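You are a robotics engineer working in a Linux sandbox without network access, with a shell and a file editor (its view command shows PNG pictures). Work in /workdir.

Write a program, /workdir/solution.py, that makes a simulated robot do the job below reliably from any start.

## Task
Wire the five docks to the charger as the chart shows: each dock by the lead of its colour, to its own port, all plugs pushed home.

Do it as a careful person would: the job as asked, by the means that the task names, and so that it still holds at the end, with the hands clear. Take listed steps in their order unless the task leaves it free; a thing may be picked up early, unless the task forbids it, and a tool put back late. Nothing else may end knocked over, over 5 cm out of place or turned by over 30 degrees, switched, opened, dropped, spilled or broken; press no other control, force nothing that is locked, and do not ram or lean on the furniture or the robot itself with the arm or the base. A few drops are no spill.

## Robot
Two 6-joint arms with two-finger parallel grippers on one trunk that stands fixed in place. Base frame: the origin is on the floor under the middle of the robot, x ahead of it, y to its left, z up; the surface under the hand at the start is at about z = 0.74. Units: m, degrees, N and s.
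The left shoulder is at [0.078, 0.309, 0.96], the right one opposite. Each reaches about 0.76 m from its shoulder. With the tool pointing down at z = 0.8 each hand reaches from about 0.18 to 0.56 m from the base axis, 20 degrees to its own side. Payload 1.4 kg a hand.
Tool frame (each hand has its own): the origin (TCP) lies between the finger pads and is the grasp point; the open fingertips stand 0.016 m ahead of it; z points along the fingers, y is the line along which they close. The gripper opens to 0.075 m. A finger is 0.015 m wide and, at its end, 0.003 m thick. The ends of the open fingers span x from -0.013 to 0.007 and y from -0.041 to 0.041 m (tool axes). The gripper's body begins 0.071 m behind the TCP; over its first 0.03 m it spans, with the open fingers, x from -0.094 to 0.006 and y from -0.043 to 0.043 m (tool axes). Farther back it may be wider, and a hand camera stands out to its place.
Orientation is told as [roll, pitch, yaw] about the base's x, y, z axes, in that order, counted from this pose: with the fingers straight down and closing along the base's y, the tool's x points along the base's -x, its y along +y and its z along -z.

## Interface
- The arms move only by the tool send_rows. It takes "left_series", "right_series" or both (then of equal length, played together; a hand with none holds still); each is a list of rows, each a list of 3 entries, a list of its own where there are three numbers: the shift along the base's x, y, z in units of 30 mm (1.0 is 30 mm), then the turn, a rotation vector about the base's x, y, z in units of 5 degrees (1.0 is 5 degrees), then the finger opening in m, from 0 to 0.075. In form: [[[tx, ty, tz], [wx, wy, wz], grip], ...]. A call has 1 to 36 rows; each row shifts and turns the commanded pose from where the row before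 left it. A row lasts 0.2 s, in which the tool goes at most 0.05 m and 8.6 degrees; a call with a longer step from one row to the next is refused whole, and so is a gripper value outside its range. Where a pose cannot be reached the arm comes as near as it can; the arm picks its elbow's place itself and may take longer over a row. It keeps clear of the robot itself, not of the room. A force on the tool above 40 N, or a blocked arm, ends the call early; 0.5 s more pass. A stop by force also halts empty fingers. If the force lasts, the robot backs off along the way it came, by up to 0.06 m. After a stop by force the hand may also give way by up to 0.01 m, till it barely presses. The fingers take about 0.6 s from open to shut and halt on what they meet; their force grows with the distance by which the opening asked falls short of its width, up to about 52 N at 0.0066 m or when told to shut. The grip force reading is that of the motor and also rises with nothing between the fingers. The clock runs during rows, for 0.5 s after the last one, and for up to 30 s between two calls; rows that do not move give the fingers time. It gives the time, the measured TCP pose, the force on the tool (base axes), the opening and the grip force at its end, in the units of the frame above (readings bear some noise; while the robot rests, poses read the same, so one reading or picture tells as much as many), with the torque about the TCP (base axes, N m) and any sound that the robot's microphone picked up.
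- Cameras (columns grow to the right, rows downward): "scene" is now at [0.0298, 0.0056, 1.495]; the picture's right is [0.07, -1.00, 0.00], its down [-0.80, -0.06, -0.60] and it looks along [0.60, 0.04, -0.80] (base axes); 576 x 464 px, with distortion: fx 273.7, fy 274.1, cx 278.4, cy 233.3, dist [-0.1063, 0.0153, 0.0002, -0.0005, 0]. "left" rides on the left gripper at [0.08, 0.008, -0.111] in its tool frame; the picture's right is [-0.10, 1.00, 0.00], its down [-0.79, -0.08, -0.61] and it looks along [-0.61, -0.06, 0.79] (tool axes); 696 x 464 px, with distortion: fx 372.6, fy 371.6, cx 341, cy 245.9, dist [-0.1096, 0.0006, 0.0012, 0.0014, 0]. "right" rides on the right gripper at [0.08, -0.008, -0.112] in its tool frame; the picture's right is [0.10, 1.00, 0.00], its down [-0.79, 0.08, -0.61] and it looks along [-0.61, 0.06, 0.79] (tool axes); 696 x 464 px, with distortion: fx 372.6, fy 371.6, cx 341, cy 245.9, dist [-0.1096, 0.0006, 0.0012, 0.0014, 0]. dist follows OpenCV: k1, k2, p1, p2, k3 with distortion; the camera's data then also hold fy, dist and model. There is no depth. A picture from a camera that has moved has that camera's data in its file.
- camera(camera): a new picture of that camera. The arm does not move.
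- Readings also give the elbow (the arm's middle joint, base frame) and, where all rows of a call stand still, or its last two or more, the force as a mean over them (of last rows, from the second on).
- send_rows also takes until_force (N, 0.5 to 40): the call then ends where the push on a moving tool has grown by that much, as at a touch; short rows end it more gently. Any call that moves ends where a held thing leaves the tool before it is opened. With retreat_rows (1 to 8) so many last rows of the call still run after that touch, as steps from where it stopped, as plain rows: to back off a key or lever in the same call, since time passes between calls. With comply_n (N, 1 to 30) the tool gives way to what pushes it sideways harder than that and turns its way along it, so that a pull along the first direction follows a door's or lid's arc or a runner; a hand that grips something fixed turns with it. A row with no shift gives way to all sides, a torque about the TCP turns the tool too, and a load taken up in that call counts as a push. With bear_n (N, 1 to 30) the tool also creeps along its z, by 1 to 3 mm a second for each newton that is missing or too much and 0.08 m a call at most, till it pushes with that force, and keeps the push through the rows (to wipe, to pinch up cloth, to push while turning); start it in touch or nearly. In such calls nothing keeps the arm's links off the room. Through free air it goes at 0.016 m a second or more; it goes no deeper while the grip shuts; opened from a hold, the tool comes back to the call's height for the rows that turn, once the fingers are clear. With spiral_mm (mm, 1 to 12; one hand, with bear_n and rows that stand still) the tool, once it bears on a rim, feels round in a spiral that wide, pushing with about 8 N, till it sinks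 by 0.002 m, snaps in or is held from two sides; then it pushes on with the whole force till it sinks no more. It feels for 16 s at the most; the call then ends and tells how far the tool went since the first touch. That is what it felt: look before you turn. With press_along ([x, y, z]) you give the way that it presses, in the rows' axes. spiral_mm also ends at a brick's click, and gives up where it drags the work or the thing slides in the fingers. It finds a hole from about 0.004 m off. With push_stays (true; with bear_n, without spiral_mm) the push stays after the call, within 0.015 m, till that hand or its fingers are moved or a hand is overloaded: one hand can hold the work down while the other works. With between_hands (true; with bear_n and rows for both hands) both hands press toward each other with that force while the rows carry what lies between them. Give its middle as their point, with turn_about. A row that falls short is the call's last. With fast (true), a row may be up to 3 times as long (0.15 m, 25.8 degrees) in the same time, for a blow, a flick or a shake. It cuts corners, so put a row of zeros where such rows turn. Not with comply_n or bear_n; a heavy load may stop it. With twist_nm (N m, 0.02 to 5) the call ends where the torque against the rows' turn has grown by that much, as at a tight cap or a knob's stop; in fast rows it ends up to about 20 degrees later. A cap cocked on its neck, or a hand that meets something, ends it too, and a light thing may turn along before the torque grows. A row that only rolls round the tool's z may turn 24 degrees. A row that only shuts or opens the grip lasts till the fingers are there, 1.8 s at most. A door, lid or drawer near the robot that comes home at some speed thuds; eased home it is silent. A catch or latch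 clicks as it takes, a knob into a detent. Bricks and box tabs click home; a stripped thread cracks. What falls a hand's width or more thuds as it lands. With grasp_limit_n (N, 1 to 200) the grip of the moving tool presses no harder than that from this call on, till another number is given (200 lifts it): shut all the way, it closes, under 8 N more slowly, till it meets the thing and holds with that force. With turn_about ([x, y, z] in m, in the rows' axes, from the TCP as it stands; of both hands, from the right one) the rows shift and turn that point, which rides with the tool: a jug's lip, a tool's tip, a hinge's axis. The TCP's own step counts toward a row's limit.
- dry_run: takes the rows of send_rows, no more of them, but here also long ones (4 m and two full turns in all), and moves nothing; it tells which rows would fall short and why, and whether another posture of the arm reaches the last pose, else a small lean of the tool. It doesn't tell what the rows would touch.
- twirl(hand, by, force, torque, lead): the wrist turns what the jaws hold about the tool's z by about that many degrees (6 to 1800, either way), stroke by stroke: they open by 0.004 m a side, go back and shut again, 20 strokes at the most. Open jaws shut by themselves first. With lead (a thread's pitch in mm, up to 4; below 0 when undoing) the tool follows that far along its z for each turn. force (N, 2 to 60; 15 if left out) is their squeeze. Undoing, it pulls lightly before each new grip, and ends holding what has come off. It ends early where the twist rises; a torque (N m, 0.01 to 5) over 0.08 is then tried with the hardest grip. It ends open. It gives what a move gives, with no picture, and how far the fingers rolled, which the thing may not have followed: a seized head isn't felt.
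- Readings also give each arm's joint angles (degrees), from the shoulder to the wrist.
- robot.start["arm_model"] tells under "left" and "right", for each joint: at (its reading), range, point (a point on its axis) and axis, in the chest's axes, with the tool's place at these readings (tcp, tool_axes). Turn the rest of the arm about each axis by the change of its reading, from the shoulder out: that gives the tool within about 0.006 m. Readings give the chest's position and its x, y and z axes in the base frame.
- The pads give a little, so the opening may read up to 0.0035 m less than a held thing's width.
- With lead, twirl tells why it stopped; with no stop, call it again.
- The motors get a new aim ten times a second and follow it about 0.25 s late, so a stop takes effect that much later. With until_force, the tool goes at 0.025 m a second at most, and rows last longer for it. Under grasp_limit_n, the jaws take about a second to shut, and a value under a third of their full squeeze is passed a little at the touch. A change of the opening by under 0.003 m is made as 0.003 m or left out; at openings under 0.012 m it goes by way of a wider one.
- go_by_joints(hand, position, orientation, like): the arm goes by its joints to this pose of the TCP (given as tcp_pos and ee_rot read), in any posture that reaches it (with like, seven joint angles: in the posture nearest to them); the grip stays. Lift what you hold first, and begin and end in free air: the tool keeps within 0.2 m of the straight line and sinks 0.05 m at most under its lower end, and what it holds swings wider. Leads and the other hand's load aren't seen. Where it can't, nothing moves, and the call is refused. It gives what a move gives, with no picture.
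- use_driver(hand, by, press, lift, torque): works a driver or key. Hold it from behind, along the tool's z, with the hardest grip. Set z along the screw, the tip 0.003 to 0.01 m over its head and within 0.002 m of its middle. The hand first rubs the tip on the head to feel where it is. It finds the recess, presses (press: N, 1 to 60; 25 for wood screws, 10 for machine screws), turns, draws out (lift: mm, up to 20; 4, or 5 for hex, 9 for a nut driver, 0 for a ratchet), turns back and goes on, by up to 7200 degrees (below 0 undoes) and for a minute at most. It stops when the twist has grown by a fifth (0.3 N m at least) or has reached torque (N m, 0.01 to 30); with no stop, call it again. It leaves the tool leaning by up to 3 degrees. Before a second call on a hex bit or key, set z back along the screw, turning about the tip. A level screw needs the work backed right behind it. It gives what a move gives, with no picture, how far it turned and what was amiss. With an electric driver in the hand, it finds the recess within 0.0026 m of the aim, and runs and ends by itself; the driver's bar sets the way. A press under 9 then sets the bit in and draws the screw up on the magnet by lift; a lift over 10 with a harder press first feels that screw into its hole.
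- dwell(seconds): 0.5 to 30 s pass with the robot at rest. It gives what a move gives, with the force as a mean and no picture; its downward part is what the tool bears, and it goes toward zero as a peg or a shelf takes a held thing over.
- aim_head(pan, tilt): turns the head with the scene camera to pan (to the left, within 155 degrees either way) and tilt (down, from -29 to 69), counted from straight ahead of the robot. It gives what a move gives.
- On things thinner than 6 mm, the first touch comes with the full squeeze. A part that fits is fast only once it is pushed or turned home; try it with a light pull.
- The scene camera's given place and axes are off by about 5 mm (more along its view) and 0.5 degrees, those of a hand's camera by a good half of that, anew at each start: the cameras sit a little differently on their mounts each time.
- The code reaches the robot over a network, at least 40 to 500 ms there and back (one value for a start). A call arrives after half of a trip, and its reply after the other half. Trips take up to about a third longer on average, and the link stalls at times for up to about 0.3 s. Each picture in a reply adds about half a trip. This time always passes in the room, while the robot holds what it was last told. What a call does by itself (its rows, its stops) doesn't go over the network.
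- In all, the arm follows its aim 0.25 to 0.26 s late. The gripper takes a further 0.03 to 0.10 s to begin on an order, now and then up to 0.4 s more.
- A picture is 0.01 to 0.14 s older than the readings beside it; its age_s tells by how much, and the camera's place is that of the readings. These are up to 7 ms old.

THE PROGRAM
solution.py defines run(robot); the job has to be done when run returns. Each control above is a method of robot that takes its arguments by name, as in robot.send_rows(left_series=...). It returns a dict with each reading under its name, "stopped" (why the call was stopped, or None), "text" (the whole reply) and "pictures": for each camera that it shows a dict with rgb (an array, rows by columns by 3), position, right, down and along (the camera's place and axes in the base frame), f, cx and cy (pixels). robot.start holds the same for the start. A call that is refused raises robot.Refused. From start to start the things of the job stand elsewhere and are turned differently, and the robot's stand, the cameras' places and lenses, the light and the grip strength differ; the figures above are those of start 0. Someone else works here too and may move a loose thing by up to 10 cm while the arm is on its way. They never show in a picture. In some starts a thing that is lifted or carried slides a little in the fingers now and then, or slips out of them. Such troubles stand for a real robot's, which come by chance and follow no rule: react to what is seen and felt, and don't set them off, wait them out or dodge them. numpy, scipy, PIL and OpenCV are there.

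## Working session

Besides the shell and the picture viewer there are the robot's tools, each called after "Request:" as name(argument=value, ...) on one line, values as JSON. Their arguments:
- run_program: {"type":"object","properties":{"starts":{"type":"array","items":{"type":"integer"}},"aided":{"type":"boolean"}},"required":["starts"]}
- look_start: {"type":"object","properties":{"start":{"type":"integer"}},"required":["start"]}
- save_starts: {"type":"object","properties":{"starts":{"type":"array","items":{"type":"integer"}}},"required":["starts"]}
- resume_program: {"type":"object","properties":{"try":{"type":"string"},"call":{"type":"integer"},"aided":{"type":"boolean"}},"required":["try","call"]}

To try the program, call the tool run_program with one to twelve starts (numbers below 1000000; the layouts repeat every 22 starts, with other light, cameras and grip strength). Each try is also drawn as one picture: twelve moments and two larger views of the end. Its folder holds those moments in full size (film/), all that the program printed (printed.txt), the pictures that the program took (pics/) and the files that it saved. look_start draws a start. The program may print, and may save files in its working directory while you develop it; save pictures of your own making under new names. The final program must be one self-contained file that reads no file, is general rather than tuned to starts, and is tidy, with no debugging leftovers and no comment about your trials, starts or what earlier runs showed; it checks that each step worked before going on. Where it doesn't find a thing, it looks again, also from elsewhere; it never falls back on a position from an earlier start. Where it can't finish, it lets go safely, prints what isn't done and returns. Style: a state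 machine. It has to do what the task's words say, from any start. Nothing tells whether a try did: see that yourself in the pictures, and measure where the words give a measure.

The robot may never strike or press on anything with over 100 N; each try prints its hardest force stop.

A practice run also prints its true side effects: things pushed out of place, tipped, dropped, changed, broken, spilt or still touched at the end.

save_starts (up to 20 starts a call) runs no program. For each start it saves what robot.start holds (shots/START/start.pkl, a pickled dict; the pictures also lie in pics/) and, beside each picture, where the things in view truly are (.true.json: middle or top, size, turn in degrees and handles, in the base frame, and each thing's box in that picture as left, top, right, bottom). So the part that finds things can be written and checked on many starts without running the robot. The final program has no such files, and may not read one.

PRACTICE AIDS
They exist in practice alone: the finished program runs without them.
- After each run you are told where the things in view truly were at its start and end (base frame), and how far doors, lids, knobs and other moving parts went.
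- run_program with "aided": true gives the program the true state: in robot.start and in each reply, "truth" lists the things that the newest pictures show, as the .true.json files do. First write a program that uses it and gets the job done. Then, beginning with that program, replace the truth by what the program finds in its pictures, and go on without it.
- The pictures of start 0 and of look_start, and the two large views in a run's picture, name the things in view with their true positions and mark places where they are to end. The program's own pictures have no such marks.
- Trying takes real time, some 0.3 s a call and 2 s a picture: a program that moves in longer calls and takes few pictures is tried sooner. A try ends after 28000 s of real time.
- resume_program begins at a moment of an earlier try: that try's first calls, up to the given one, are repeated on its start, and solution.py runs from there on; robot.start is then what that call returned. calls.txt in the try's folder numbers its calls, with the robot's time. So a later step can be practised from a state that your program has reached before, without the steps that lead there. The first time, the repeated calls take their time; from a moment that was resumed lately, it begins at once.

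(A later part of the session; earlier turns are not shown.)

View /workdir/tmp/a.png

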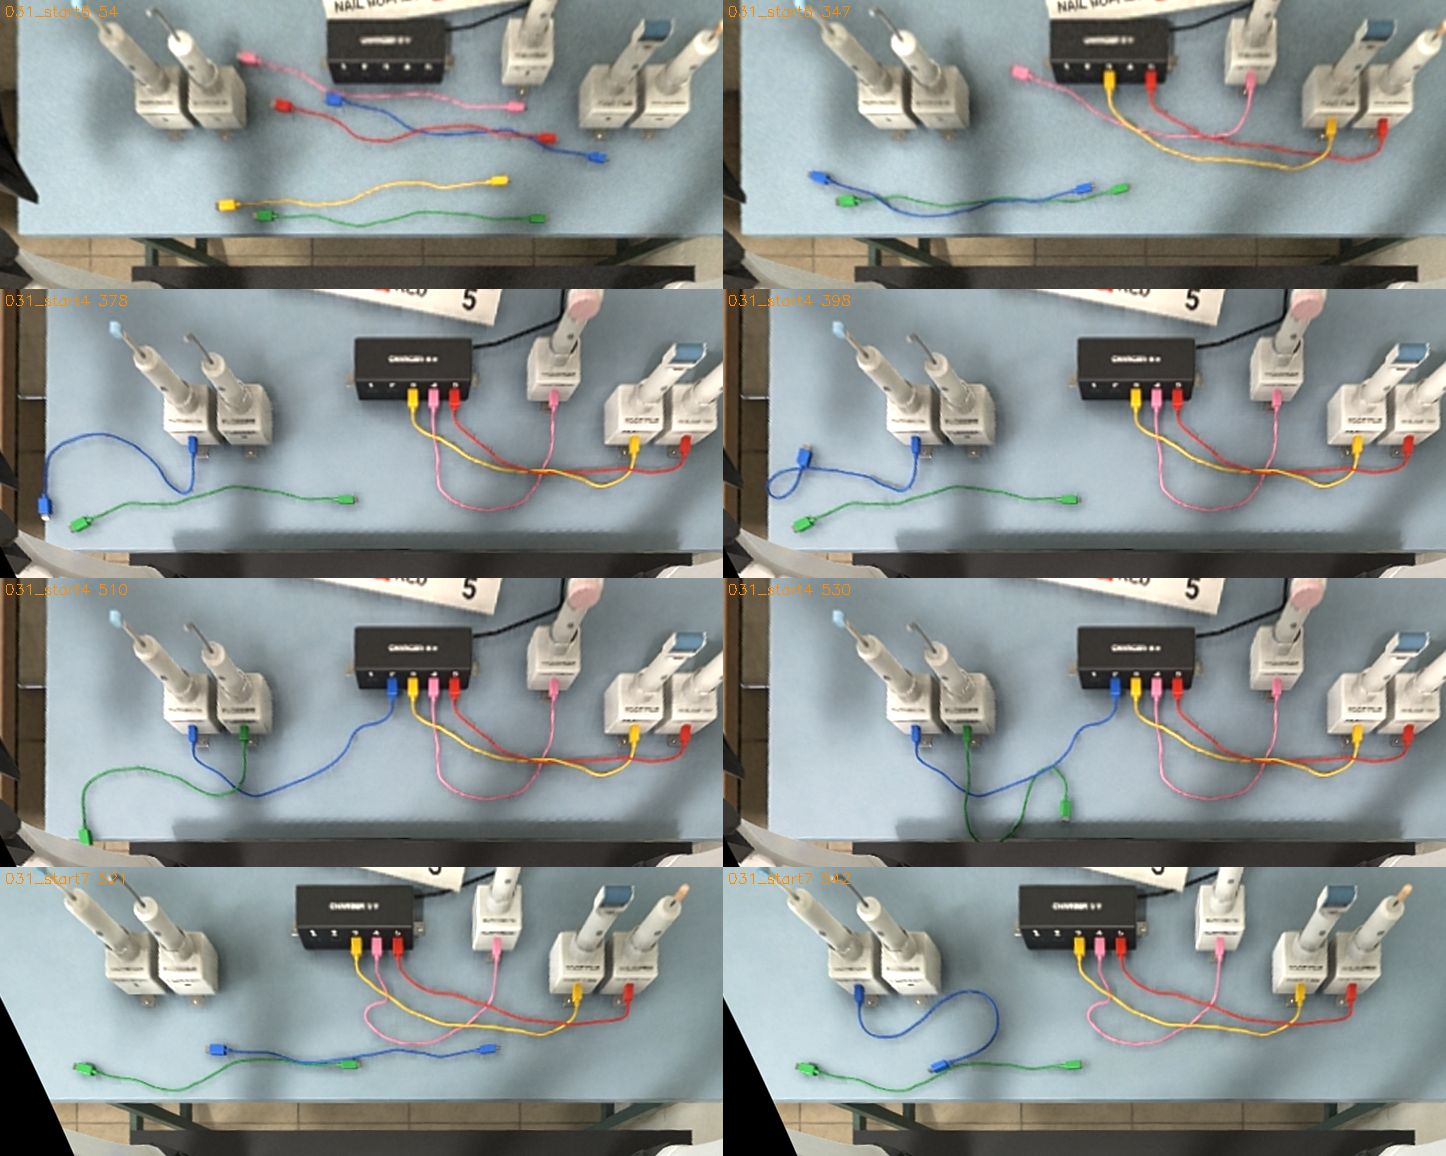

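```bash
cd /workdir && ls && cat build.sh && wc -l src/* dev/*
```

```text
__pycache__
build.sh
dev
pics
runs
shots
solution.py
src
start0
tmp
#!/bin/bash
cd /workdir
if [ "$1" = final ]; then cat src/p*.py > solution.py; else cat src/p*.py dev/dbg.py dev/hooks.py $1 > solution.py; fi
python3 -m py_compile solution.py
   152 src/p1_core.py
   251 src/p2_arm.py
   187 src/p3_head.py
   194 src/p4_hand.py
   280 src/p5_plug.py
   174 src/p6_plan.py
   601 src/p7_job.py
    12 dev/a1.py
    12 dev/a10.py
    19 dev/a11.py
    22 dev/a12.py
    30 dev/a13.py
    24 dev/a2.py
    16 dev/a3.py
    17 dev/a4.py
    11 dev/a5.py
    21 dev/a6.py
    14 dev/a7.py
    14 dev/a8.py
     8 dev/a9.py
    38 dev/base.py
    23 dev/brief.py
    20 dev/cal0.py
    18 dev/cheat.py
    45 dev/data.py
    26 dev/dbg.py
    25 dev/e1.py
    21 dev/e2.py
    23 dev/e3.py
    17 dev/e4.py
    11 dev/e5.py
     4 dev/ed.py
    24 dev/geo.py
    89 dev/hooks.py
    46 dev/kin.py
    22 dev/mkres.py
    12 dev/plot.py
    30 dev/resume.py
    51 dev/sfm.py
    32 dev/sfm2.py
    34 dev/sfm3.py
    51 dev/sfm4.py
    27 dev/sfm5.py
    11 dev/sfm6.py
    27 dev/sfm7.py
    14 dev/sheet.py
    15 dev/x1.py
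    17 dev/x2.py
    11 dev/x3.py
    36 dev/x4.py
    17 dev/x5.py
    12 dev/x6.py
    23 dev/x7.py
    12 dev/x8.py
   102 dev/x_base.py
    21 dev/y1.py
    34 dev/y2.py
    57 dev/y3.py
    45 dev/y4.py
    53 dev/y5.py
    30 dev/z1.py
    26 dev/z2.py
  3311 total
```

```bash
cd /workdir && cat src/p1_core.py src/p2_arm.py
```

```text
import itertools

import cv2
import numpy as np
from scipy import ndimage
from scipy.optimize import least_squares, lsq_linear
from scipy.spatial.transform import Rotation

# ----------------------------------------------------------------------------
# Geometry. Lengths in metres, angles in radians, z up, x into the sockets.
# ----------------------------------------------------------------------------

DEG = np.pi / 180
EX, EY, EZ = np.eye(3)
TABLE = 0.74
SIDES = ("left", "right")


class Setback(Exception):
    """A step did not work; the state machine decides what to try next."""


def turn(axis, angle):
    """Rotation matrices about the x, y or z axis (0, 1, 2)."""
    angle = np.asarray(angle, float)
    i, j = (axis + 1) % 3, (axis + 2) % 3
    m = np.zeros(angle.shape + (3, 3))
    m[..., axis, axis] = 1
    m[..., i, i] = m[..., j, j] = np.cos(angle)
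    m[..., j, i] = np.sin(angle)
    m[..., i, j] = -m[..., j, i]
    return m


def tool_axes(yaw, pitch, roll=0.0):
    """Tool axes with the fingers pitched forward from straight down."""
    return turn(2, yaw) @ turn(0, roll) @ turn(1, np.pi - np.asarray(pitch))


def spin(vector):
    return Rotation.from_rotvec(vector).as_matrix()


def spin_between(new, old):
    return Rotation.from_matrix(new @ np.swapaxes(old, -1, -2)).as_rotvec()


def apply(axes, vector):
    return (axes @ np.asarray(vector, float)[..., None])[..., 0]


def wrap(angle):
    return (angle + np.pi) % (2 * np.pi) - np.pi


def length(vector):
    return np.linalg.norm(vector, axis=-1)


class Linkage:
    """Kinematics of one arm: a base turn, three parallel joints and a wrist."""

    def __init__(self, model, chest):
        used = [0, 1, 3, 4, 5, 6]
        points = np.array(model["point"])[used] + chest
        tcp = np.array(model["tcp"]) + chest
        self.start = tcp, Rotation.from_matrix(np.transpose(model["tool_axes"])).as_matrix()
        fingers = self.start[1][:, 2]
        wrist = points[5] + fingers * ((points[4] - points[5]) @ fingers)
        self.base = np.r_[points[0, :2], points[1, 2]]
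        chain = np.vstack([points[1:4], wrist]) - self.base
        self.shoulder = length(chain[0])
        self.links = length(np.diff(chain, axis=0))
        self.tool = (tcp - wrist) @ self.start[1]
        self.limits = np.tile([-np.pi, np.pi], (6, 1))
        q = self.inverse(*self.start)[0]
        sense = np.sign((self.forward(q)[3] * np.array(model["axis"])[used]).sum(1))
        room = (np.array(model["range"]) - np.array(model["at"])[:, None])[used] * DEG
        self.limits = np.sort(q[:, None] + sense[:, None] * room, 1)

    def forward(self, q):
        """TCP, tool axes, and the joints' points and axes."""
        slopes = np.cumsum(q[..., 1:4], -1)
        yaw = turn(2, q[..., 0])
        out, across = yaw[..., 0], yaw[..., 1]
        points = [self.base + 0 * out, self.base + self.shoulder * out]
        for k, link in enumerate(self.links):
            slope = slopes[..., k, None]
            points.append(points[-1] + link * (np.sin(slope) * out + np.cos(slope) * EZ))
        wrist = yaw @ turn(1, slopes[..., 2])
        axes = wrist @ turn(0, q[..., 4] - np.pi / 2) @ turn(2, q[..., 5])
        hinges = [EZ + 0 * out, across, across, across, wrist[..., 0], axes[..., 2]]
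        return (points[-1] + axes @ self.tool, axes,
                np.stack(points + points[-1:], -2), np.stack(hinges, -2))

    def inverse(self, tcp, axes):
        """Joint angles and their margin to the limits (below zero: out of reach)."""
        wrist = tcp - axes @ self.tool - self.base
        q1 = np.arctan2(wrist[..., 1], wrist[..., 0])
        m = turn(2, -q1) @ axes
        slope = np.arctan2(m[..., 0, 2], m[..., 2, 2]) % (2 * np.pi)
        upper, fore, hand = self.links
        r = length(wrist[..., :2]) - self.shoulder - hand * np.sin(slope)
        z = wrist[..., 2] - hand * np.cos(slope)
        cosine = (r * r + z * z - upper ** 2 - fore ** 2) / (2 * upper * fore)
        q3 = np.arccos(np.clip(cosine, -1, 1))
        q2 = np.arctan2(r, z) - np.arctan2(fore * np.sin(q3), upper + fore * np.cos(q3))
        q5 = np.pi / 2 - np.arcsin(np.clip(m[..., 1, 2], -1, 1))
        q6 = np.arctan2(m[..., 1, 0], m[..., 1, 1])
        q = np.stack(np.broadcast_arrays(q1, q2, q3, slope - q2 - q3, q5, q6), -1)
        margin = np.minimum(q - self.limits[:, 0], self.limits[:, 1] - q).min(-1)
        return q, np.minimum(margin, q3 - 15 * DEG)

    def weight_torque(self, q):
        """Rough torque of the arm's own weight at each joint."""
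        _, axes, points, hinges = self.forward(q)
        centres = np.concatenate([(points[..., 1:4, :] + points[..., 2:5, :]) / 2,
                                  points[..., 5:, :] + axes[..., None, :, 2] * 0.035,
                                  points[..., 5:, :] + axes[..., None, :, 2] * 0.095], -2)
        weights = -9.81 * np.array([1.5, 1.0, 0.45, 0.4, 0.7]) * np.triu(np.ones((6, 5)), -1)
        levers = weights @ centres - weights.sum(1)[:, None] * points
        return (np.cross(levers, EZ) * hinges).sum(-1)


class Friction:
    """Learns how far each soft joint trails its command, by direction and load."""

    PRIOR = DEG * np.array([[0, 0, .35, 0], [.3, -.05, .3, .105], [-.1, 0, .25, .11],
                            [.3, -.5, .45, .35], [0, -.7, .6, .35], [0, 0, .55, 0]])
    DOUBT = DEG * np.array([[.08, 0, .08, 0], [.3, .04, .15, .02], [.3, .05, .15, .02],
                            [.5, .5, .15, .15], [.15, .5, .12, .15], [.1, 0, .12, 0]])

    def __init__(self):
        self.terms = self.PRIOR.copy()
        self.doubt = np.array([np.diag(d ** 2) for d in self.DOUBT])

    @staticmethod
    def features(load, way):
        return np.stack(np.broadcast_arrays(1.0, load, way, way * abs(load)), -1)

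    def lag(self, load, way):
        return (self.features(load, way) * self.terms).sum(-1)

    def learn(self, load, way, lag, travel):
        drift = (0.03 * DEG) ** 2 * (1 + min(travel / (3 * DEG), 12))
        for j in np.nonzero(way)[0]:
            f = self.features(load[j], way[j])
            self.doubt[j] += np.diag([drift, 0, drift / 3, 0])
            spread = self.doubt[j] @ f
            gain = spread / (f @ spread + (0.1 * DEG) ** 2)
            self.terms[j] += gain * np.clip(lag[j] - f @ self.terms[j], -0.8 * DEG, 0.8 * DEG)
            self.doubt[j] -= np.outer(gain, spread)


class View:
    """One picture with its lens and the place it was taken from."""

    def __init__(self, picture):
        self.rgb = np.asarray(picture["rgb"])
        self.lens = np.array([[picture["f"], 0, picture["cx"]],
                              [0, picture.get("fy", picture["f"]), picture["cy"]], [0, 0, 1.0]])
        self.dist = np.array(picture.get("dist", np.zeros(5)), float)
        axes = np.transpose([picture["right"], picture["down"], picture["along"]])
        self.told = np.array(picture["position"], float), Rotation.from_matrix(axes).as_matrix()
        self.origin, self.axes = self.told

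    def pixels(self, local):
        """Pixels of points in camera axes; points well out of view land far outside."""
        depth = np.maximum(local[..., 2], 1e-4)
        x, y = local[..., 0] / depth, local[..., 1] / depth
        r = np.minimum(x * x + y * y, 2.5)
        k1, k2, p1, p2, k3 = self.dist
        gain = 1 + r * (k1 + r * (k2 + r * k3))
        x0, y0 = np.clip(x, -2, 2), np.clip(y, -2, 2)
        bent = np.stack([x * gain + 2 * p1 * x0 * y0 + p2 * (r + 2 * x0 * x0),
                         y * gain + 2 * p2 * x0 * y0 + p1 * (r + 2 * y0 * y0)], -1)
        return bent * np.diag(self.lens)[:2] + self.lens[:2, 2]

    def project(self, points):
        return self.pixels((points - self.origin) @ self.axes)

    def sees(self, points, border=0):
        uv = self.project(points)
        return ((uv >= border) & (uv <= np.array(self.rgb.shape[1::-1]) - 1 - border)).all(-1)

    def rays(self, uv):
        uv = np.asarray(uv, float)
        flat = cv2.undistortPointsIter(uv.reshape(-1, 1, 2), self.lens, self.dist, None, None,
                                       (cv2.TERM_CRITERIA_COUNT, 25, 0)).reshape(uv.shape)
        return np.concatenate([flat, np.ones(uv.shape[:-1] + (1,))], -1) @ self.axes.T

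    def on_plane(self, uv, axis, value):
        rays = self.rays(uv)
        return self.origin + rays * ((value - self.origin[axis]) / rays[..., axis])[..., None]

    def sample(self, image, points, smooth=cv2.INTER_LINEAR):
        """The image at a grid of points in space; zero where they are out of view."""
        uv = np.clip(self.project(points), -1e4, 1e4).astype(np.float32)
        return cv2.remap(image, uv[..., 0], uv[..., 1], smooth)


# ----------------------------------------------------------------------------
# One arm: where its hand truly is, and how to move it in spite of soft joints.
# ----------------------------------------------------------------------------

OPEN = 0.075
OFFSET, SHIFT, MOUNT_TURN, MOUNT_SHIFT, PLAY, SAG = (
    slice(0, 6), slice(6, 9), slice(9, 12), slice(12, 15), slice(15, 21), slice(21, 27))
MODEL_PRIOR = np.r_[np.zeros(15), DEG * np.array([.22, .06, .03, 0, .1, 0]),
                    0, .0015, .002, .006, .002, 0]
MODEL_DOUBT = np.r_[DEG * np.array([1, 1.5, 1.5, 4, 4, 4]), [.03] * 3, [.5 * DEG] * 3, [.003] * 3,
                    DEG * np.array([.08, .05, .04, .04, .08, .04]),
                    1e-5, .0007, .001, .002, .002, 1e-5]
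SOFTNESS = np.array([.0135, .014, .015, .107, .105, .1])    # radians per newton metre
PLAY_WIDTH = 0.2 * DEG


class Arm:
    def __init__(self, robot, side):
        self.robot, self.side = robot, side
        chest = np.array([0, 0, round(robot.start["chest position"][2], 3)])
        self.linkage = Linkage(robot.start["arm_model"][side], chest)
        self.friction = Friction()
        self.model = MODEL_PRIOR.copy()
        tcp, axes = self.linkage.start
        origin, camera = View(robot.start["pictures"][side]).told
        self.mount = (origin - tcp) @ axes, axes.T @ camera
        self.q = self.command = self.linkage.inverse(tcp, axes)[0]
        self.slack = np.zeros(6)
        self.grip = OPEN
        self.reply = robot.start
        self.heard = []
        self.adrift = False

    # -- the calibrated model

    def true_pose(self, q, slack, model=None, load=None):
        model = self.model if model is None else model
        load = self.linkage.weight_torque(q) if load is None else load
        tcp, axes, _, _ = self.linkage.forward(
            q + model[OFFSET] - model[PLAY] * slack + model[SAG] * load)
        return tcp + model[SHIFT], axes

    def camera_in_tool(self, model=None):
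        model = self.model if model is None else model
        return self.mount[0] + model[MOUNT_SHIFT], spin(model[MOUNT_TURN]) @ self.mount[1]

    def camera_pose(self, tcp, axes, model=None):
        origin, camera = self.camera_in_tool(model)
        return tcp + axes @ origin, axes @ camera

    def joints_for(self, tcp, axes):
        """Motor angles (play left aside) for a true pose, and their margin."""
        q, margin = self.linkage.inverse(tcp - self.model[SHIFT], axes)
        motors = q - self.model[OFFSET] - self.model[SAG] * self.linkage.weight_torque(q)
        limits = self.linkage.limits
        return motors, np.minimum(margin, np.minimum(motors - limits[:, 0], limits[:, 1] - motors).min(-1))

    @property
    def pose(self):
        return self.true_pose(self.q, self.slack)

    @property
    def width(self):
        return self.reply[self.side + "_width"]

    def look(self):
        view = View(self.robot.camera(camera=self.side)["pictures"][self.side])
        axes = view.told[1] @ self.mount[1].T
        self.note(self.linkage.inverse(view.told[0] - axes @ self.mount[0], axes)[0])
        view.arm, view.q, view.slack, view.width = self, self.q, self.slack, self.width
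        return self.place(view)

    def place(self, view):
        view.tool = self.true_pose(view.q, view.slack)
        view.origin, view.axes = self.camera_pose(*view.tool)
        return view

    # -- moving

    def note(self, q):
        self.slack = np.clip(self.slack + (q - self.q) / PLAY_WIDTH, -1, 1)
        self.q = q

    def read(self, reply):
        self.reply = reply
        axes = Rotation.from_euler("xyz", reply[self.side + "_ee_rot"], degrees=True).as_matrix()
        self.note(self.linkage.inverse(np.array(reply[self.side + "_tcp_pos"]), axes @ turn(1, np.pi))[0])

    def send(self, commands, hold):
        """Plays joint commands as rows; returns why the robot stopped, or None."""
        commands = np.vstack([self.command, commands])
        tcp, axes, _, _ = self.linkage.forward(commands)
        rows = []
        for k in range(1, len(commands)):
            shift, twist = tcp[k] - tcp[k - 1], spin_between(axes[k], axes[k - 1]) / DEG
            n = int(max(length(shift) / 0.049, length(twist) / 8.5)) + 1
            rows += [[(shift / 0.03 / n).tolist(), (twist / 5 / n).tolist(), self.grip]] * n
        rows += [[[0, 0, 0], [0, 0, 0], self.grip]] * hold
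        self.command = commands[-1]
        for part in np.array_split(np.arange(len(rows)), (len(rows) + 35) // 36):
            reply = self.robot.send_rows(**{self.side + "_series": [rows[k] for k in part]})
            self.adrift |= bool(reply["stopped"]) or "out of reach" in reply["text"]
            if reply.get("heard"):
                self.heard.append(str(reply["heard"]))
            if reply["stopped"]:
                break
        return reply

    def follow(self, tcp, axes, force=None, hold=2, free=True):
        """Follows true poses, one a row, leading each joint by its friction.

        force: one push per row (newtons, base axes) and the point where it acts.
        """
        links, margin = self.joints_for(tcp, axes)
        if margin.min() < 0.5 * DEG:
            raise Setback("a pose is out of reach")
        loads = self.linkage.weight_torque(links)
        play = self.model[PLAY]
        start = self.q
        target, link = self.q.copy(), self.q - play * self.slack
        middle = self.friction.lag(loads[0], 0)
        lead = np.clip((self.command - self.q - middle) / (self.friction.lag(loads[0], 1) - middle), -.6, .6)
        way, turned, commands = np.zeros(6), self.q.copy(), []
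        for wanted, load in zip(links, loads):
            moves = abs(wanted - link) > np.where(np.sign(wanted - link) == way, 0, 0.08 * DEG)
            new_way = np.where(moves, np.sign(wanted - link), way)
            turned = np.where(new_way != way, target, turned)
            link = np.where(moves, wanted, link)
            target = np.where(moves, wanted + play * new_way, target)
            way = new_way
            commands.append(target + self.friction.lag(load, np.where(way != 0, way, lead * 0.5)))
        commands = np.array(commands)
        if force is not None:
            pushes, point = force
            _, _, points, hinges = self.linkage.forward(links)
            levers = np.cross(hinges, point - self.model[SHIFT] - points)
            commands += apply(levers, pushes) * SOFTNESS
        reply = self.send(commands, hold)
        self.note(turned)
        self.read(reply)
        if reply["stopped"]:
            self.command = self.q.copy()
        elif free and force is None and hold >= 2 and not self.adrift:
            settled = (self.q - turned) * way > 0.7 * DEG
            self.friction.learn(loads[-1], way * settled, self.command - self.q, length(self.q - start))
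        return reply["stopped"]

    def settle(self):
        """In free air after a stop: makes the robot's command known again."""
        if self.adrift:
            reply, q = self.reply, self.q
            self.read(self.robot.go_by_joints(
                hand=self.side, position=list(reply[self.side + "_tcp_pos"]),
                orientation=list(reply[self.side + "_ee_rot"]), like=list(reply[self.side + "_joint angles"])))
            self.command, self.adrift = q, False

    @staticmethod
    def sweep(poses, step, twist, ease=True):
        """Rows through a list of poses, slowing down at the end."""
        legs = [(a, b[0] - a[0], spin_between(b[1], a[1])) for a, b in zip(poses, poses[1:])]
        spans = np.array([max(length(d) / step, length(w) / twist, 1e-6) for _, d, w in legs])
        total = spans.sum()
        tail = [gap for gap in (0.85, 0.3, 0.08) if gap < total * 0.8] if ease else []
        run = total - (tail[0] if tail else 0)
        marks = np.r_[np.linspace(0, run, int(np.ceil(run)) + 1)[1:], total - np.array(tail[1:] + [0] * bool(tail))]
        tcp, axes = [], []
        for mark in marks:
            k = min(np.searchsorted(np.cumsum(spans), mark - 1e-9), len(legs) - 1)
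            (p, a), d, w = legs[k]
            part = (mark - spans[:k].sum()) / spans[k]
            tcp.append(p + d * part)
            axes.append(spin(w * part) @ a)
        return np.array(tcp), np.array(axes)

    def move(self, *poses, step=0.03, twist=6.5 * DEG, hold=2, free=True):
        self.travel(*self.sweep([self.pose, *poses], step, twist), hold=hold, free=free)

    def travel(self, tcp, axes, **options):
        stop = self.follow(tcp, axes, **options)
        if stop:
            raise Setback(f"the {self.side} arm stopped: {stop}")

    def rise(self, height):
        """Lifts the hand from wherever it is, as straight as the joints' limits allow."""
        q, commands = self.q, []
        for _ in range(4):
            tcp, _, points, hinges = self.linkage.forward(q)
            rates = np.hstack([np.cross(hinges, tcp - points), 0.05 * hinges]).T
            room = (self.linkage.limits - q[:, None]) * 0.5 + [0.2 * DEG, -0.2 * DEG]
            q = q + lsq_linear(rates, np.r_[EZ * height / 4, 0, 0, 0], room.clip(-8 * DEG, 8 * DEG).T).x
            commands.append(q + self.friction.lag(self.linkage.weight_torque(q), np.sign(q - self.q)))
        reply = self.send(np.array(commands), 2)
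        self.read(reply)
        if reply["stopped"]:
            self.command = self.q.copy()

    def set_grip(self, opening, rows=3):
        self.grip = float(np.clip(opening, 0, OPEN))
        reply = self.send(np.empty((0, 6)), rows)
        self.read(reply)
        if reply["stopped"]:
            self.command = self.q.copy()
```

```bash
cd /workdir && cat src/p3_head.py src/p4_hand.py
```

```text
# ----------------------------------------------------------------------------
# The things of the job, and what the head camera tells about them.
# ----------------------------------------------------------------------------

COUNT = 5
SOCKET_HEIGHT = TABLE + 0.034
DOCK = np.array([0.09, 0.074, 0.056])           # depth, width, height
CHARGER = np.array([0.09, 0.195, 0.06])
PORT_PITCH = 0.036
CHART_LEAN = 28 * DEG
TINT_AXES = np.array([[0.707, -0.707, 0], [0.408, 0.408, -0.816]], np.float32)
HEADER_TINT = np.array([-0.35, -0.17])
PALETTE = {"red": (130, 36, 30), "pink": (120, 70, 88), "yellow": (158, 130, 25),
           "green": (40, 105, 52), "blue": (28, 55, 112)}

CELL = 0.002
MAP = np.stack(np.meshgrid(np.arange(0.16, 0.8, CELL), np.arange(-0.75, 0.75, CELL), [0.0],
                           indexing="ij"), -1)[:, :, 0]


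def blur(image, sigma):
    return cv2.GaussianBlur(image.astype(np.float32), (0, 0), sigma)


def disc(radius):
    return cv2.getStructuringElement(cv2.MORPH_ELLIPSE, (2 * radius + 1,) * 2)


def tint(rgb):
    """Colour without its brightness, as a point in the plane; grey is at the origin."""
    return np.log(np.asarray(rgb, np.float32) + 6) @ TINT_AXES.T


def colour_name(hue):
    return max(PALETTE, key=lambda name: hue @ tint(PALETTE[name]) - length(tint(PALETTE[name])) ** 2 / 2)


def along(hue, colour, spread):
    """How much of a colour each tint holds; zero where its hue is another."""
    share = hue @ colour / (colour @ colour)
    return share * (share * length(colour) > length(hue) * np.cos(spread))


def peaks(score, floor, spacing, most):
    """Indices of the highest local maxima, each at least a spacing from the others."""
    score, found = score.copy(), []
    while len(found) < most and score.max() > floor:
        at = np.array(np.unravel_index(score.argmax(), score.shape))
        found.append(at)
        low, high = np.maximum(at - spacing, 0), at + spacing + 1
        score[low[0]:high[0], low[1]:high[1]] = -np.inf
    return found


def table_tint(*views):
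    """The tint and the brightness of the table's top."""
    middle = MAP[60:180:4, 200:550:4] + EZ * TABLE
    colours = np.vstack([view.sample(view.rgb, middle)[view.sees(middle)] for view in views])
    return np.median(tint(colours), 0), np.median(colours.sum(1))


def window_mean(image, xs, ys):
    """Mean of a table map over a window given in metres from each cell."""
    (x0, x1), (y0, y1) = np.round(np.array([xs, ys]) / CELL).astype(int)
    mean = cv2.blur(image.astype(np.float32), (y1 - y0 + 1, x1 - x0 + 1), anchor=(0, 0))
    return ndimage.shift(mean, (-x0, -y0), order=0)


def find_fixtures(view):
    """Middles of the front foot edges of the charger and the docks, and the docks' white."""
    ground, bright = table_tint(view)
    top = view.sample(view.rgb, MAP + EZ * TABLE)
    hue, light = tint(blur(top, 1)) - ground, top.sum(-1) / bright
    plain = (length(hue) < 0.09) & (light > 0.4)
    dark = (light < 0.45) & (length(hue) < 0.45) & (light > 0)
    white = (hue[..., 1] > 0.08) & (length(hue - [0.08, 0.2]) < 0.2) & (light > 0.45)

    half = CHARGER[1] / 2
    score = (window_mean(dark, (0.002, 0.03), (-half, half))
             + window_mean(dark, (0.05, 0.08), (-half, half))
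             - window_mean(dark, (-0.03, -0.002), (-half, half))
             - window_mean(dark, (0.002, 0.03), (half, half + 0.02)) / 2
             - window_mean(dark, (0.002, 0.03), (-half - 0.02, -half)) / 2)
    score[window_mean(plain, (-0.1, -0.02), (-half, half)) < 0.4] = 0
    found = peaks(score, 1.0, 1, 1)
    if not found:
        raise Setback("no charger in view")
    charger = MAP[tuple(found[0])] + EZ * TABLE

    half = DOCK[1] / 2
    score = (window_mean(white, (0.002, 0.02), (-half, half))
             + window_mean(white, (-0.018, -0.004), (-0.008, 0.008)) / 2
             - window_mean(white, (-0.02, -0.002), (0.016, half)) / 2
             - window_mean(white, (-0.02, -0.002), (-half, -0.016)) / 2
             - window_mean(white, (-0.06, -0.03), (-half, half)))
    score[window_mean(plain, (-0.1, -0.03), (-half, half)) < 0.4] = 0
    score[MAP[..., 0] > charger[0] + CHARGER[0] / 2] = 0
    found = peaks(score, 1.05, np.array([40, 35]), COUNT)
    if len(found) < COUNT:
        raise Setback(f"only {len(found)} docks in view")
    docks = np.array(sorted((MAP[tuple(at)] + EZ * TABLE for at in found), key=lambda p: -p[1]))
    return charger, docks, np.median([tint(top[i + 3:i + 25, j - 12:j + 13]) for i, j in found], (0, 1, 2))


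def blobs(mask, least):
    """Pixel lists (column, row) of the mask's parts, the largest first."""
    count, labels, stats, _ = cv2.connectedComponentsWithStats(mask.astype(np.uint8))
    order = sorted(range(1, count), key=lambda k: -stats[k, cv2.CC_STAT_AREA])
    return [np.argwhere(labels == k)[:, ::-1] for k in order if stats[k, cv2.CC_STAT_AREA] >= least]


def chart_boards(view, white):
    """Head-on pictures of what lies under each bar of the chart header's colour."""
    header = along(tint(blur(view.rgb, 1.0)) - white, HEADER_TINT, 17 * DEG) > 0.3
    header = cv2.morphologyEx(header.astype(np.uint8), cv2.MORPH_CLOSE, disc(4))
    for bar in blobs(cv2.morphologyEx(header, cv2.MORPH_OPEN, disc(2)), 400):
        corners = cv2.boxPoints(cv2.minAreaRect(bar))
        corners = corners[np.argsort(corners[:, 0])]
        left, right = view.on_plane(corners.reshape(2, 2, 2).mean(1), 2, TABLE + 0.25)
        across = right - left
        down = np.cross(across, EZ) * np.sin(CHART_LEAN) - EZ * length(across) * np.cos(CHART_LEAN)
        s, t = np.meshgrid(np.linspace(-0.05, 1.05, 440), np.linspace(0, 1.1, 440))
        yield view.sample(view.rgb, left + s[..., None] * across + t[..., None] * down, cv2.INTER_CUBIC)


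def dark_strokes(grey, radius):
    paper = cv2.morphologyEx(grey, cv2.MORPH_CLOSE, disc(radius))
    return (paper - grey) / (paper + 20)


def light_strokes(grey, radius):
    return cv2.morphologyEx(np.log(grey + 25), cv2.MORPH_TOPHAT, disc(radius))


def chart_rows(board, white):
    """For each row of the chart its swatch's tint and the ink of its name and its number."""
    hue = tint(blur(board, 1.5)) - white
    patches = blobs(cv2.morphologyEx((length(hue) > 0.22).astype(np.uint8), cv2.MORPH_OPEN, disc(6)), 350)
    patches = [p for p in patches if len(p) < 1600]
    columns = [[q for q in patches if abs(q[:, 0].mean() - p[:, 0].mean()) < 10] for p in patches]
    column = sorted(max(columns, key=len, default=[]), key=lambda p: p[:, 1].mean())[:COUNT]
    if len(column) < COUNT:
        return None
    middles = np.array([p[:, 1].mean() for p in column])
    pitch = np.median(np.diff(middles))
    even = np.arange(COUNT) * pitch + np.median(middles - np.arange(COUNT) * pitch)
    if abs(even - middles).max() > pitch / 5:
        return None
    ink = dark_strokes(board.mean(-1).astype(np.float32), 6)
    rows = []
    for patch, middle in zip(column, even):
        def band(share):
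            return ink[int(middle - share * pitch):int(middle + share * pitch) + 1]
        rows.append((np.median(hue[patch[:, 1], patch[:, 0]], 0),
                     band(0.33)[:, 26:patch[:, 0].min() - 8], band(0.42)[:, 345:400]))
    return rows


def glyph(ink, size, trim=(0, 0)):
    """Writing cut to its outline and brought to one size, with unit contrast."""
    spans = []
    for profile in (np.sort(ink, 0)[-4:].mean(0), ink.mean(1) if size[0] > size[1] else ink.max(1)):
        inked = np.nonzero(profile >= 0.6 * profile.min() + 0.4 * profile.max())[0]
        spans.append(np.array([inked[0] - 0.5, inked[-1] + 0.5]))
    xs, ys = spans[0] + np.array(trim) * np.ptp(spans[0]), spans[1]
    grid = np.meshgrid(*(np.linspace(*(s + np.ptp(s) * np.array([-2, 2]) / n), n, dtype=np.float32)
                         for s, n in zip((xs, ys), size)))
    image = blur(cv2.remap(ink, *grid, cv2.INTER_LINEAR), 1.2)
    image -= image.mean(1, keepdims=True) if size[0] > size[1] else image.mean()
    return image.ravel() / (length(image.ravel()) + 1e-9)


def likeness(written, labels, size):
    """How well each piece of writing matches each label, allowing for a loose cut."""
    cuts = list(itertools.product(np.linspace(-2, 2, 5) / size[0], repeat=2))
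    ours = np.array([[glyph(ink, size, cut) for cut in cuts] for ink in written])
    return (ours @ np.array([glyph(ink, size) for ink in labels]).T).max(1)


def best_match(scores):
    """The one-to-one match with the highest score, and its lead over the next best."""
    orders = np.array(list(itertools.permutations(range(len(scores)))))
    totals = scores[np.arange(len(scores)), orders].sum(1)
    second, first = np.argsort(totals)[-2:]
    return orders[first], totals[first] - totals[second]


# ----------------------------------------------------------------------------
# What the hand cameras tell: sockets, the arms' true geometry, and plugs.
# ----------------------------------------------------------------------------

FINE = 0.0004
FINGERTIP = np.array([0.0052, 0, 0.0156])
OPEN_TIPS = FINGERTIP + np.outer([-1, 1], EY) * (OPEN / 2 + 0.0019)


def face_grid(centre, half_width, below, above):
    """Points on an upright face around a centre, in the order of a head-on picture."""
    ys = np.arange(round(half_width / FINE), -round(half_width / FINE) - 1, -1) * FINE
    zs = np.arange(round(above / FINE), -round(below / FINE) - 1, -1) * FINE
    return centre + ys[None, :, None] * EY + zs[:, None, None] * EZ


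def top_of(score, grid):
    """The point of a grid where a score peaks, between its cells, and that score."""
    i, j = np.array(np.unravel_index(score[1:-1, 1:-1].argmax(), np.array(score.shape) - 2)) + 1
    point = grid[i, j].copy()
    for low, high, step in ((score[i - 1, j], score[i + 1, j], grid[i + 1, j] - point),
                            (score[i, j - 1], score[i, j + 1], grid[i, j + 1] - point)):
        point += step * np.clip((high - low) / max(4 * score[i, j] - 2 * (low + high), 1e-9), -1, 1)
    return point, score[i, j]


class Socket:
    """A dock's socket or one of the charger's ports, with the writing above it."""

    def __init__(self, point, in_dock):
        self.first_guess, self.point, self.in_dock = point, point.copy(), in_dock
        self.sightings = []

    def ink(self, view, grid):
        grey = view.sample(view.rgb.mean(-1).astype(np.float32), grid, cv2.INTER_CUBIC).clip(0)
        return (dark_strokes if self.in_dock else light_strokes)(blur(grey, 0.7), 7)

    def find(self, view, reach):
        """The socket's pixel in a view, sought within a reach of where it should be."""
        grid = face_grid(self.point, reach + 0.012, reach + 0.012, reach + 0.012)
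        grid, rim = (grid[::2, ::2], 15) if self.in_dock else (grid, 30)
        if self.in_dock:
            grey = blur(view.sample(view.rgb.max(-1).astype(np.float32), grid), 0.7)
            y, z = np.meshgrid(*[np.arange(-12, 13) * 2 * FINE] * 2)
            ring = (abs(np.hypot(y / 0.0085, z / 0.0062) - 1) < 0.1).astype(np.uint8)
            score = 1 - blur(grey, 2.2) / (cv2.erode(grey, ring) + 1e-3) - 40 / (cv2.erode(grey, ring) + 40) / 2
        else:
            y, z = np.meshgrid(np.arange(-24, 25) * FINE, np.arange(-15, 16) * FINE)
            outline = np.exp(-(np.maximum(abs(y) - 0.0068, abs(z) - 0.0032) / 0.0008) ** 2)
            ink = np.pad(self.ink(view, grid), ((15, 15), (24, 24)))
            score = cv2.matchTemplate(ink, outline.astype(np.float32), cv2.TM_CCOEFF_NORMED)
        inner = np.s_[rim:-rim, rim:-rim]
        point, best = top_of(score[inner], grid[inner])
        if best < (0.25 if self.in_dock else 0.75) or not view.sees(point, 12):
            return None
        if self.in_dock:
            grid = face_grid(point, 0.008, 0.006, 0.006)
            grey = view.sample(view.rgb.max(-1).astype(np.float32), grid)
            weight = (grey.min() * 0.35 + np.median(grey) * 0.65 - grey).clip(0)
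            point = np.average(grid.reshape(-1, 3), 0, weight.ravel() + 1e-9)
        return view.project(point)

    def face_points(self, centre, rim=0.0):
        half = DOCK[1] / 2 - 0.003 if self.in_dock else PORT_PITCH / 2
        return face_grid(centre, half + rim, 0.008 + rim, 0.024 + rim)

    def learn_face(self):
        """Averages the sightings from nearest ahead into a head-on picture of the face."""
        def slant(sighting):
            ray = self.point - sighting[1].origin
            return length(ray) ** 2 / ray[0]
        inks = [self.ink(view, self.face_points(view.on_plane(uv, 0, self.point[0])))
                for _, view, uv in sorted(self.sightings, key=slant)[:3]]
        self.face = np.median(inks, 0)
        self.label = self.face[12:42] if self.in_dock else self.face[2:42, 25:-25]


class Survey:
    """Fits the arms' models, the head's mount and the sockets' places to all sightings."""

    def __init__(self, arms, head, charger, docks):
        self.arms, self.head = arms, head
        self.feet = head.project(np.vstack([docks, charger]))
        lift = EZ * (SOCKET_HEIGHT - TABLE)
        self.docks = [Socket(foot + lift, True) for foot in docks]
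        self.ports = [Socket(charger + lift + EY * PORT_PITCH * (COUNT // 2 - k), False) for k in range(COUNT)]
        self.sockets = self.docks + self.ports
        self.mount, self.tips = np.zeros(6), {}

    def place_head(self, view, mount=None):
        mount = self.mount if mount is None else mount
        view.origin, view.axes = view.told[0] + view.told[1] @ mount[3:], view.told[1] @ spin(mount[:3])
        return view

    def fit(self):
        groups = []
        for arm in self.arms:
            seen = [(k, view, uv) for k, socket in enumerate(self.sockets)
                    for owner, view, uv in socket.sightings if owner is arm]
            if seen:
                index, views, uv = zip(*seen)
                q = np.array([view.q for view in views])
                same = np.array([[a is b for a in views] for b in views], float)
                count = same.sum(1, keepdims=True)
                shared = np.eye(len(q)) - same / count * (1 - 1 / np.sqrt(1 + count * 9))
                groups.append((arm, views[0], list(index), np.array(uv), q, np.array([v.slack for v in views]),
                               arm.linkage.weight_torque(q), arm.linkage.forward(q)[0].mean(0), shared / 0.4))

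        def unpack(x):
            return x[:6] * np.repeat([0.8 * DEG, 0.006], 3), x[6:36].reshape(-1, 3) / 1000, \
                MODEL_PRIOR + x[36:].reshape(len(groups), -1) * MODEL_DOUBT

        def misfit(x):
            mount, points, models = unpack(x)
            feet = points[[*range(COUNT), COUNT + COUNT // 2]] - EZ * (SOCKET_HEIGHT - TABLE)
            errors = [x[:6], x[36:], (points[:, 2] - SOCKET_HEIGHT) / 0.0003,
                      (np.diff(points[COUNT:], axis=0) + EY * PORT_PITCH) / 0.0001,
                      (self.place_head(self.head, mount).project(feet) - self.feet) / 0.8]
            for (arm, lens, index, uv, q, slack, load, told, weight), model in zip(groups, models):
                tcp, axes = arm.true_pose(q, slack, model, load)
                errors.append((tcp.mean(0) - told) / 0.005)
                origin, axes = arm.camera_pose(tcp, axes, model)
                off = weight @ (lens.pixels(apply(np.swapaxes(axes, 1, 2), points[index] - origin)) - uv)
                if arm in self.tips:
                    origin, axes = arm.camera_in_tool(model)
                    off = np.vstack([off, lens.pixels((OPEN_TIPS - origin) @ axes) - self.tips[arm]])
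                errors.append(off / (1 + (off / 4) ** 2) ** 0.25)
            return np.concatenate([e.ravel() for e in errors])

        start = np.r_[np.zeros(6), np.ravel([s.point for s in self.sockets]) * 1000,
                      np.ravel([(group[0].model - MODEL_PRIOR) / MODEL_DOUBT for group in groups])]
        result = least_squares(misfit, start, method="lm", ftol=1e-4, max_nfev=1500)
        self.mount, points, models = unpack(result.x)
        self.place_head(self.head)
        for group, model in zip(groups, models):
            group[0].model = model
        for socket, point in zip(self.sockets, points):
            socket.point = point
            for arm, view, _ in socket.sightings:
                arm.place(view)
        return result.cost

    def find_fingertips(self, arm, views):
        """Notes where the open fingers end: they alone are dark in all the views."""
        grey = np.percentile([view.rgb.mean(-1) for view in views], 85, axis=0)
        tips = []
        for corner in views[0].project(views[0].tool[0] + OPEN_TIPS @ views[0].tool[1].T).astype(int) - 22:
            patch = grey[corner[1]:corner[1] + 45, corner[0]:corner[0] + 45]
            for finger in blobs(patch < np.percentile(patch, [5, 80]).mean(), 100)[:1]:
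                end = finger[:, 1].min()
                if end > 0 and finger[:, 1].max() == 44:
                    tips.append(corner + [finger[finger[:, 1] <= end + 2, 0].mean(), end])
        if len(tips) == 2:
            self.tips[arm] = np.array(tips)

    def sight(self, arm, view, sockets, reach):
        """Notes those of the sockets that the view shows clear of the fingers."""
        found = 0
        for socket in sockets:
            ray = socket.point - view.origin
            face = socket.face_points(socket.point)[::10, ::10]
            if (view.sees(face, 5).all() and length(ray) < min(0.36, 1.7 * ray[0])
                    and not behind_fingers(view, face).any()):
                uv = socket.find(view, reach)
                if uv is not None:
                    socket.sightings.append((arm, view, uv))
                    found += 1
        return found


def face_shift(view, sockets, hidden):
    """How far the faces round some sockets show from where the arm's model has them."""
    rim, total, strength = 0.008, 0, 0
    n = round(rim / FINE)
    for socket in sockets:
        grid = socket.face_points(socket.point, rim)
        clear = (view.sample(hidden, grid) < 0.1) & view.sees(grid, 2) & ~behind_fingers(view, grid, 0.002)
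        clear = cv2.erode(clear.astype(np.uint8), disc(3)).astype(np.float32)
        ink, face = socket.ink(view, grid) * clear, socket.face.astype(np.float32)
        face = face - blur(face, 8)
        total = total + cv2.matchTemplate(ink, face, cv2.TM_CCORR)
        strength = strength + np.array([(ink[n:-n, n:-n] ** 2).sum(), ((face * clear[n:-n, n:-n]) ** 2).sum()])
    return top_of(total / (np.sqrt(strength.prod()) + 1e-6), face_grid(np.zeros(3), rim, rim, rim))


def behind_fingers(view, points, margin=0.004):
    """Whether the hand may hide these points from its own camera."""
    tcp, axes = view.tool
    eye, rays = (view.origin - tcp) @ axes, (points - view.origin) @ axes
    x, y, z = np.moveaxis(eye + rays * (eye[0] / np.maximum(-rays[..., :1], 1e-6)), -1, 0)
    side = abs(y) - view.width / 2
    return (z < -0.06) | ((z < 0.016 + margin) & (side > -margin) & (side < margin + 0.004 + 0.4 * (0.016 - z)))
```

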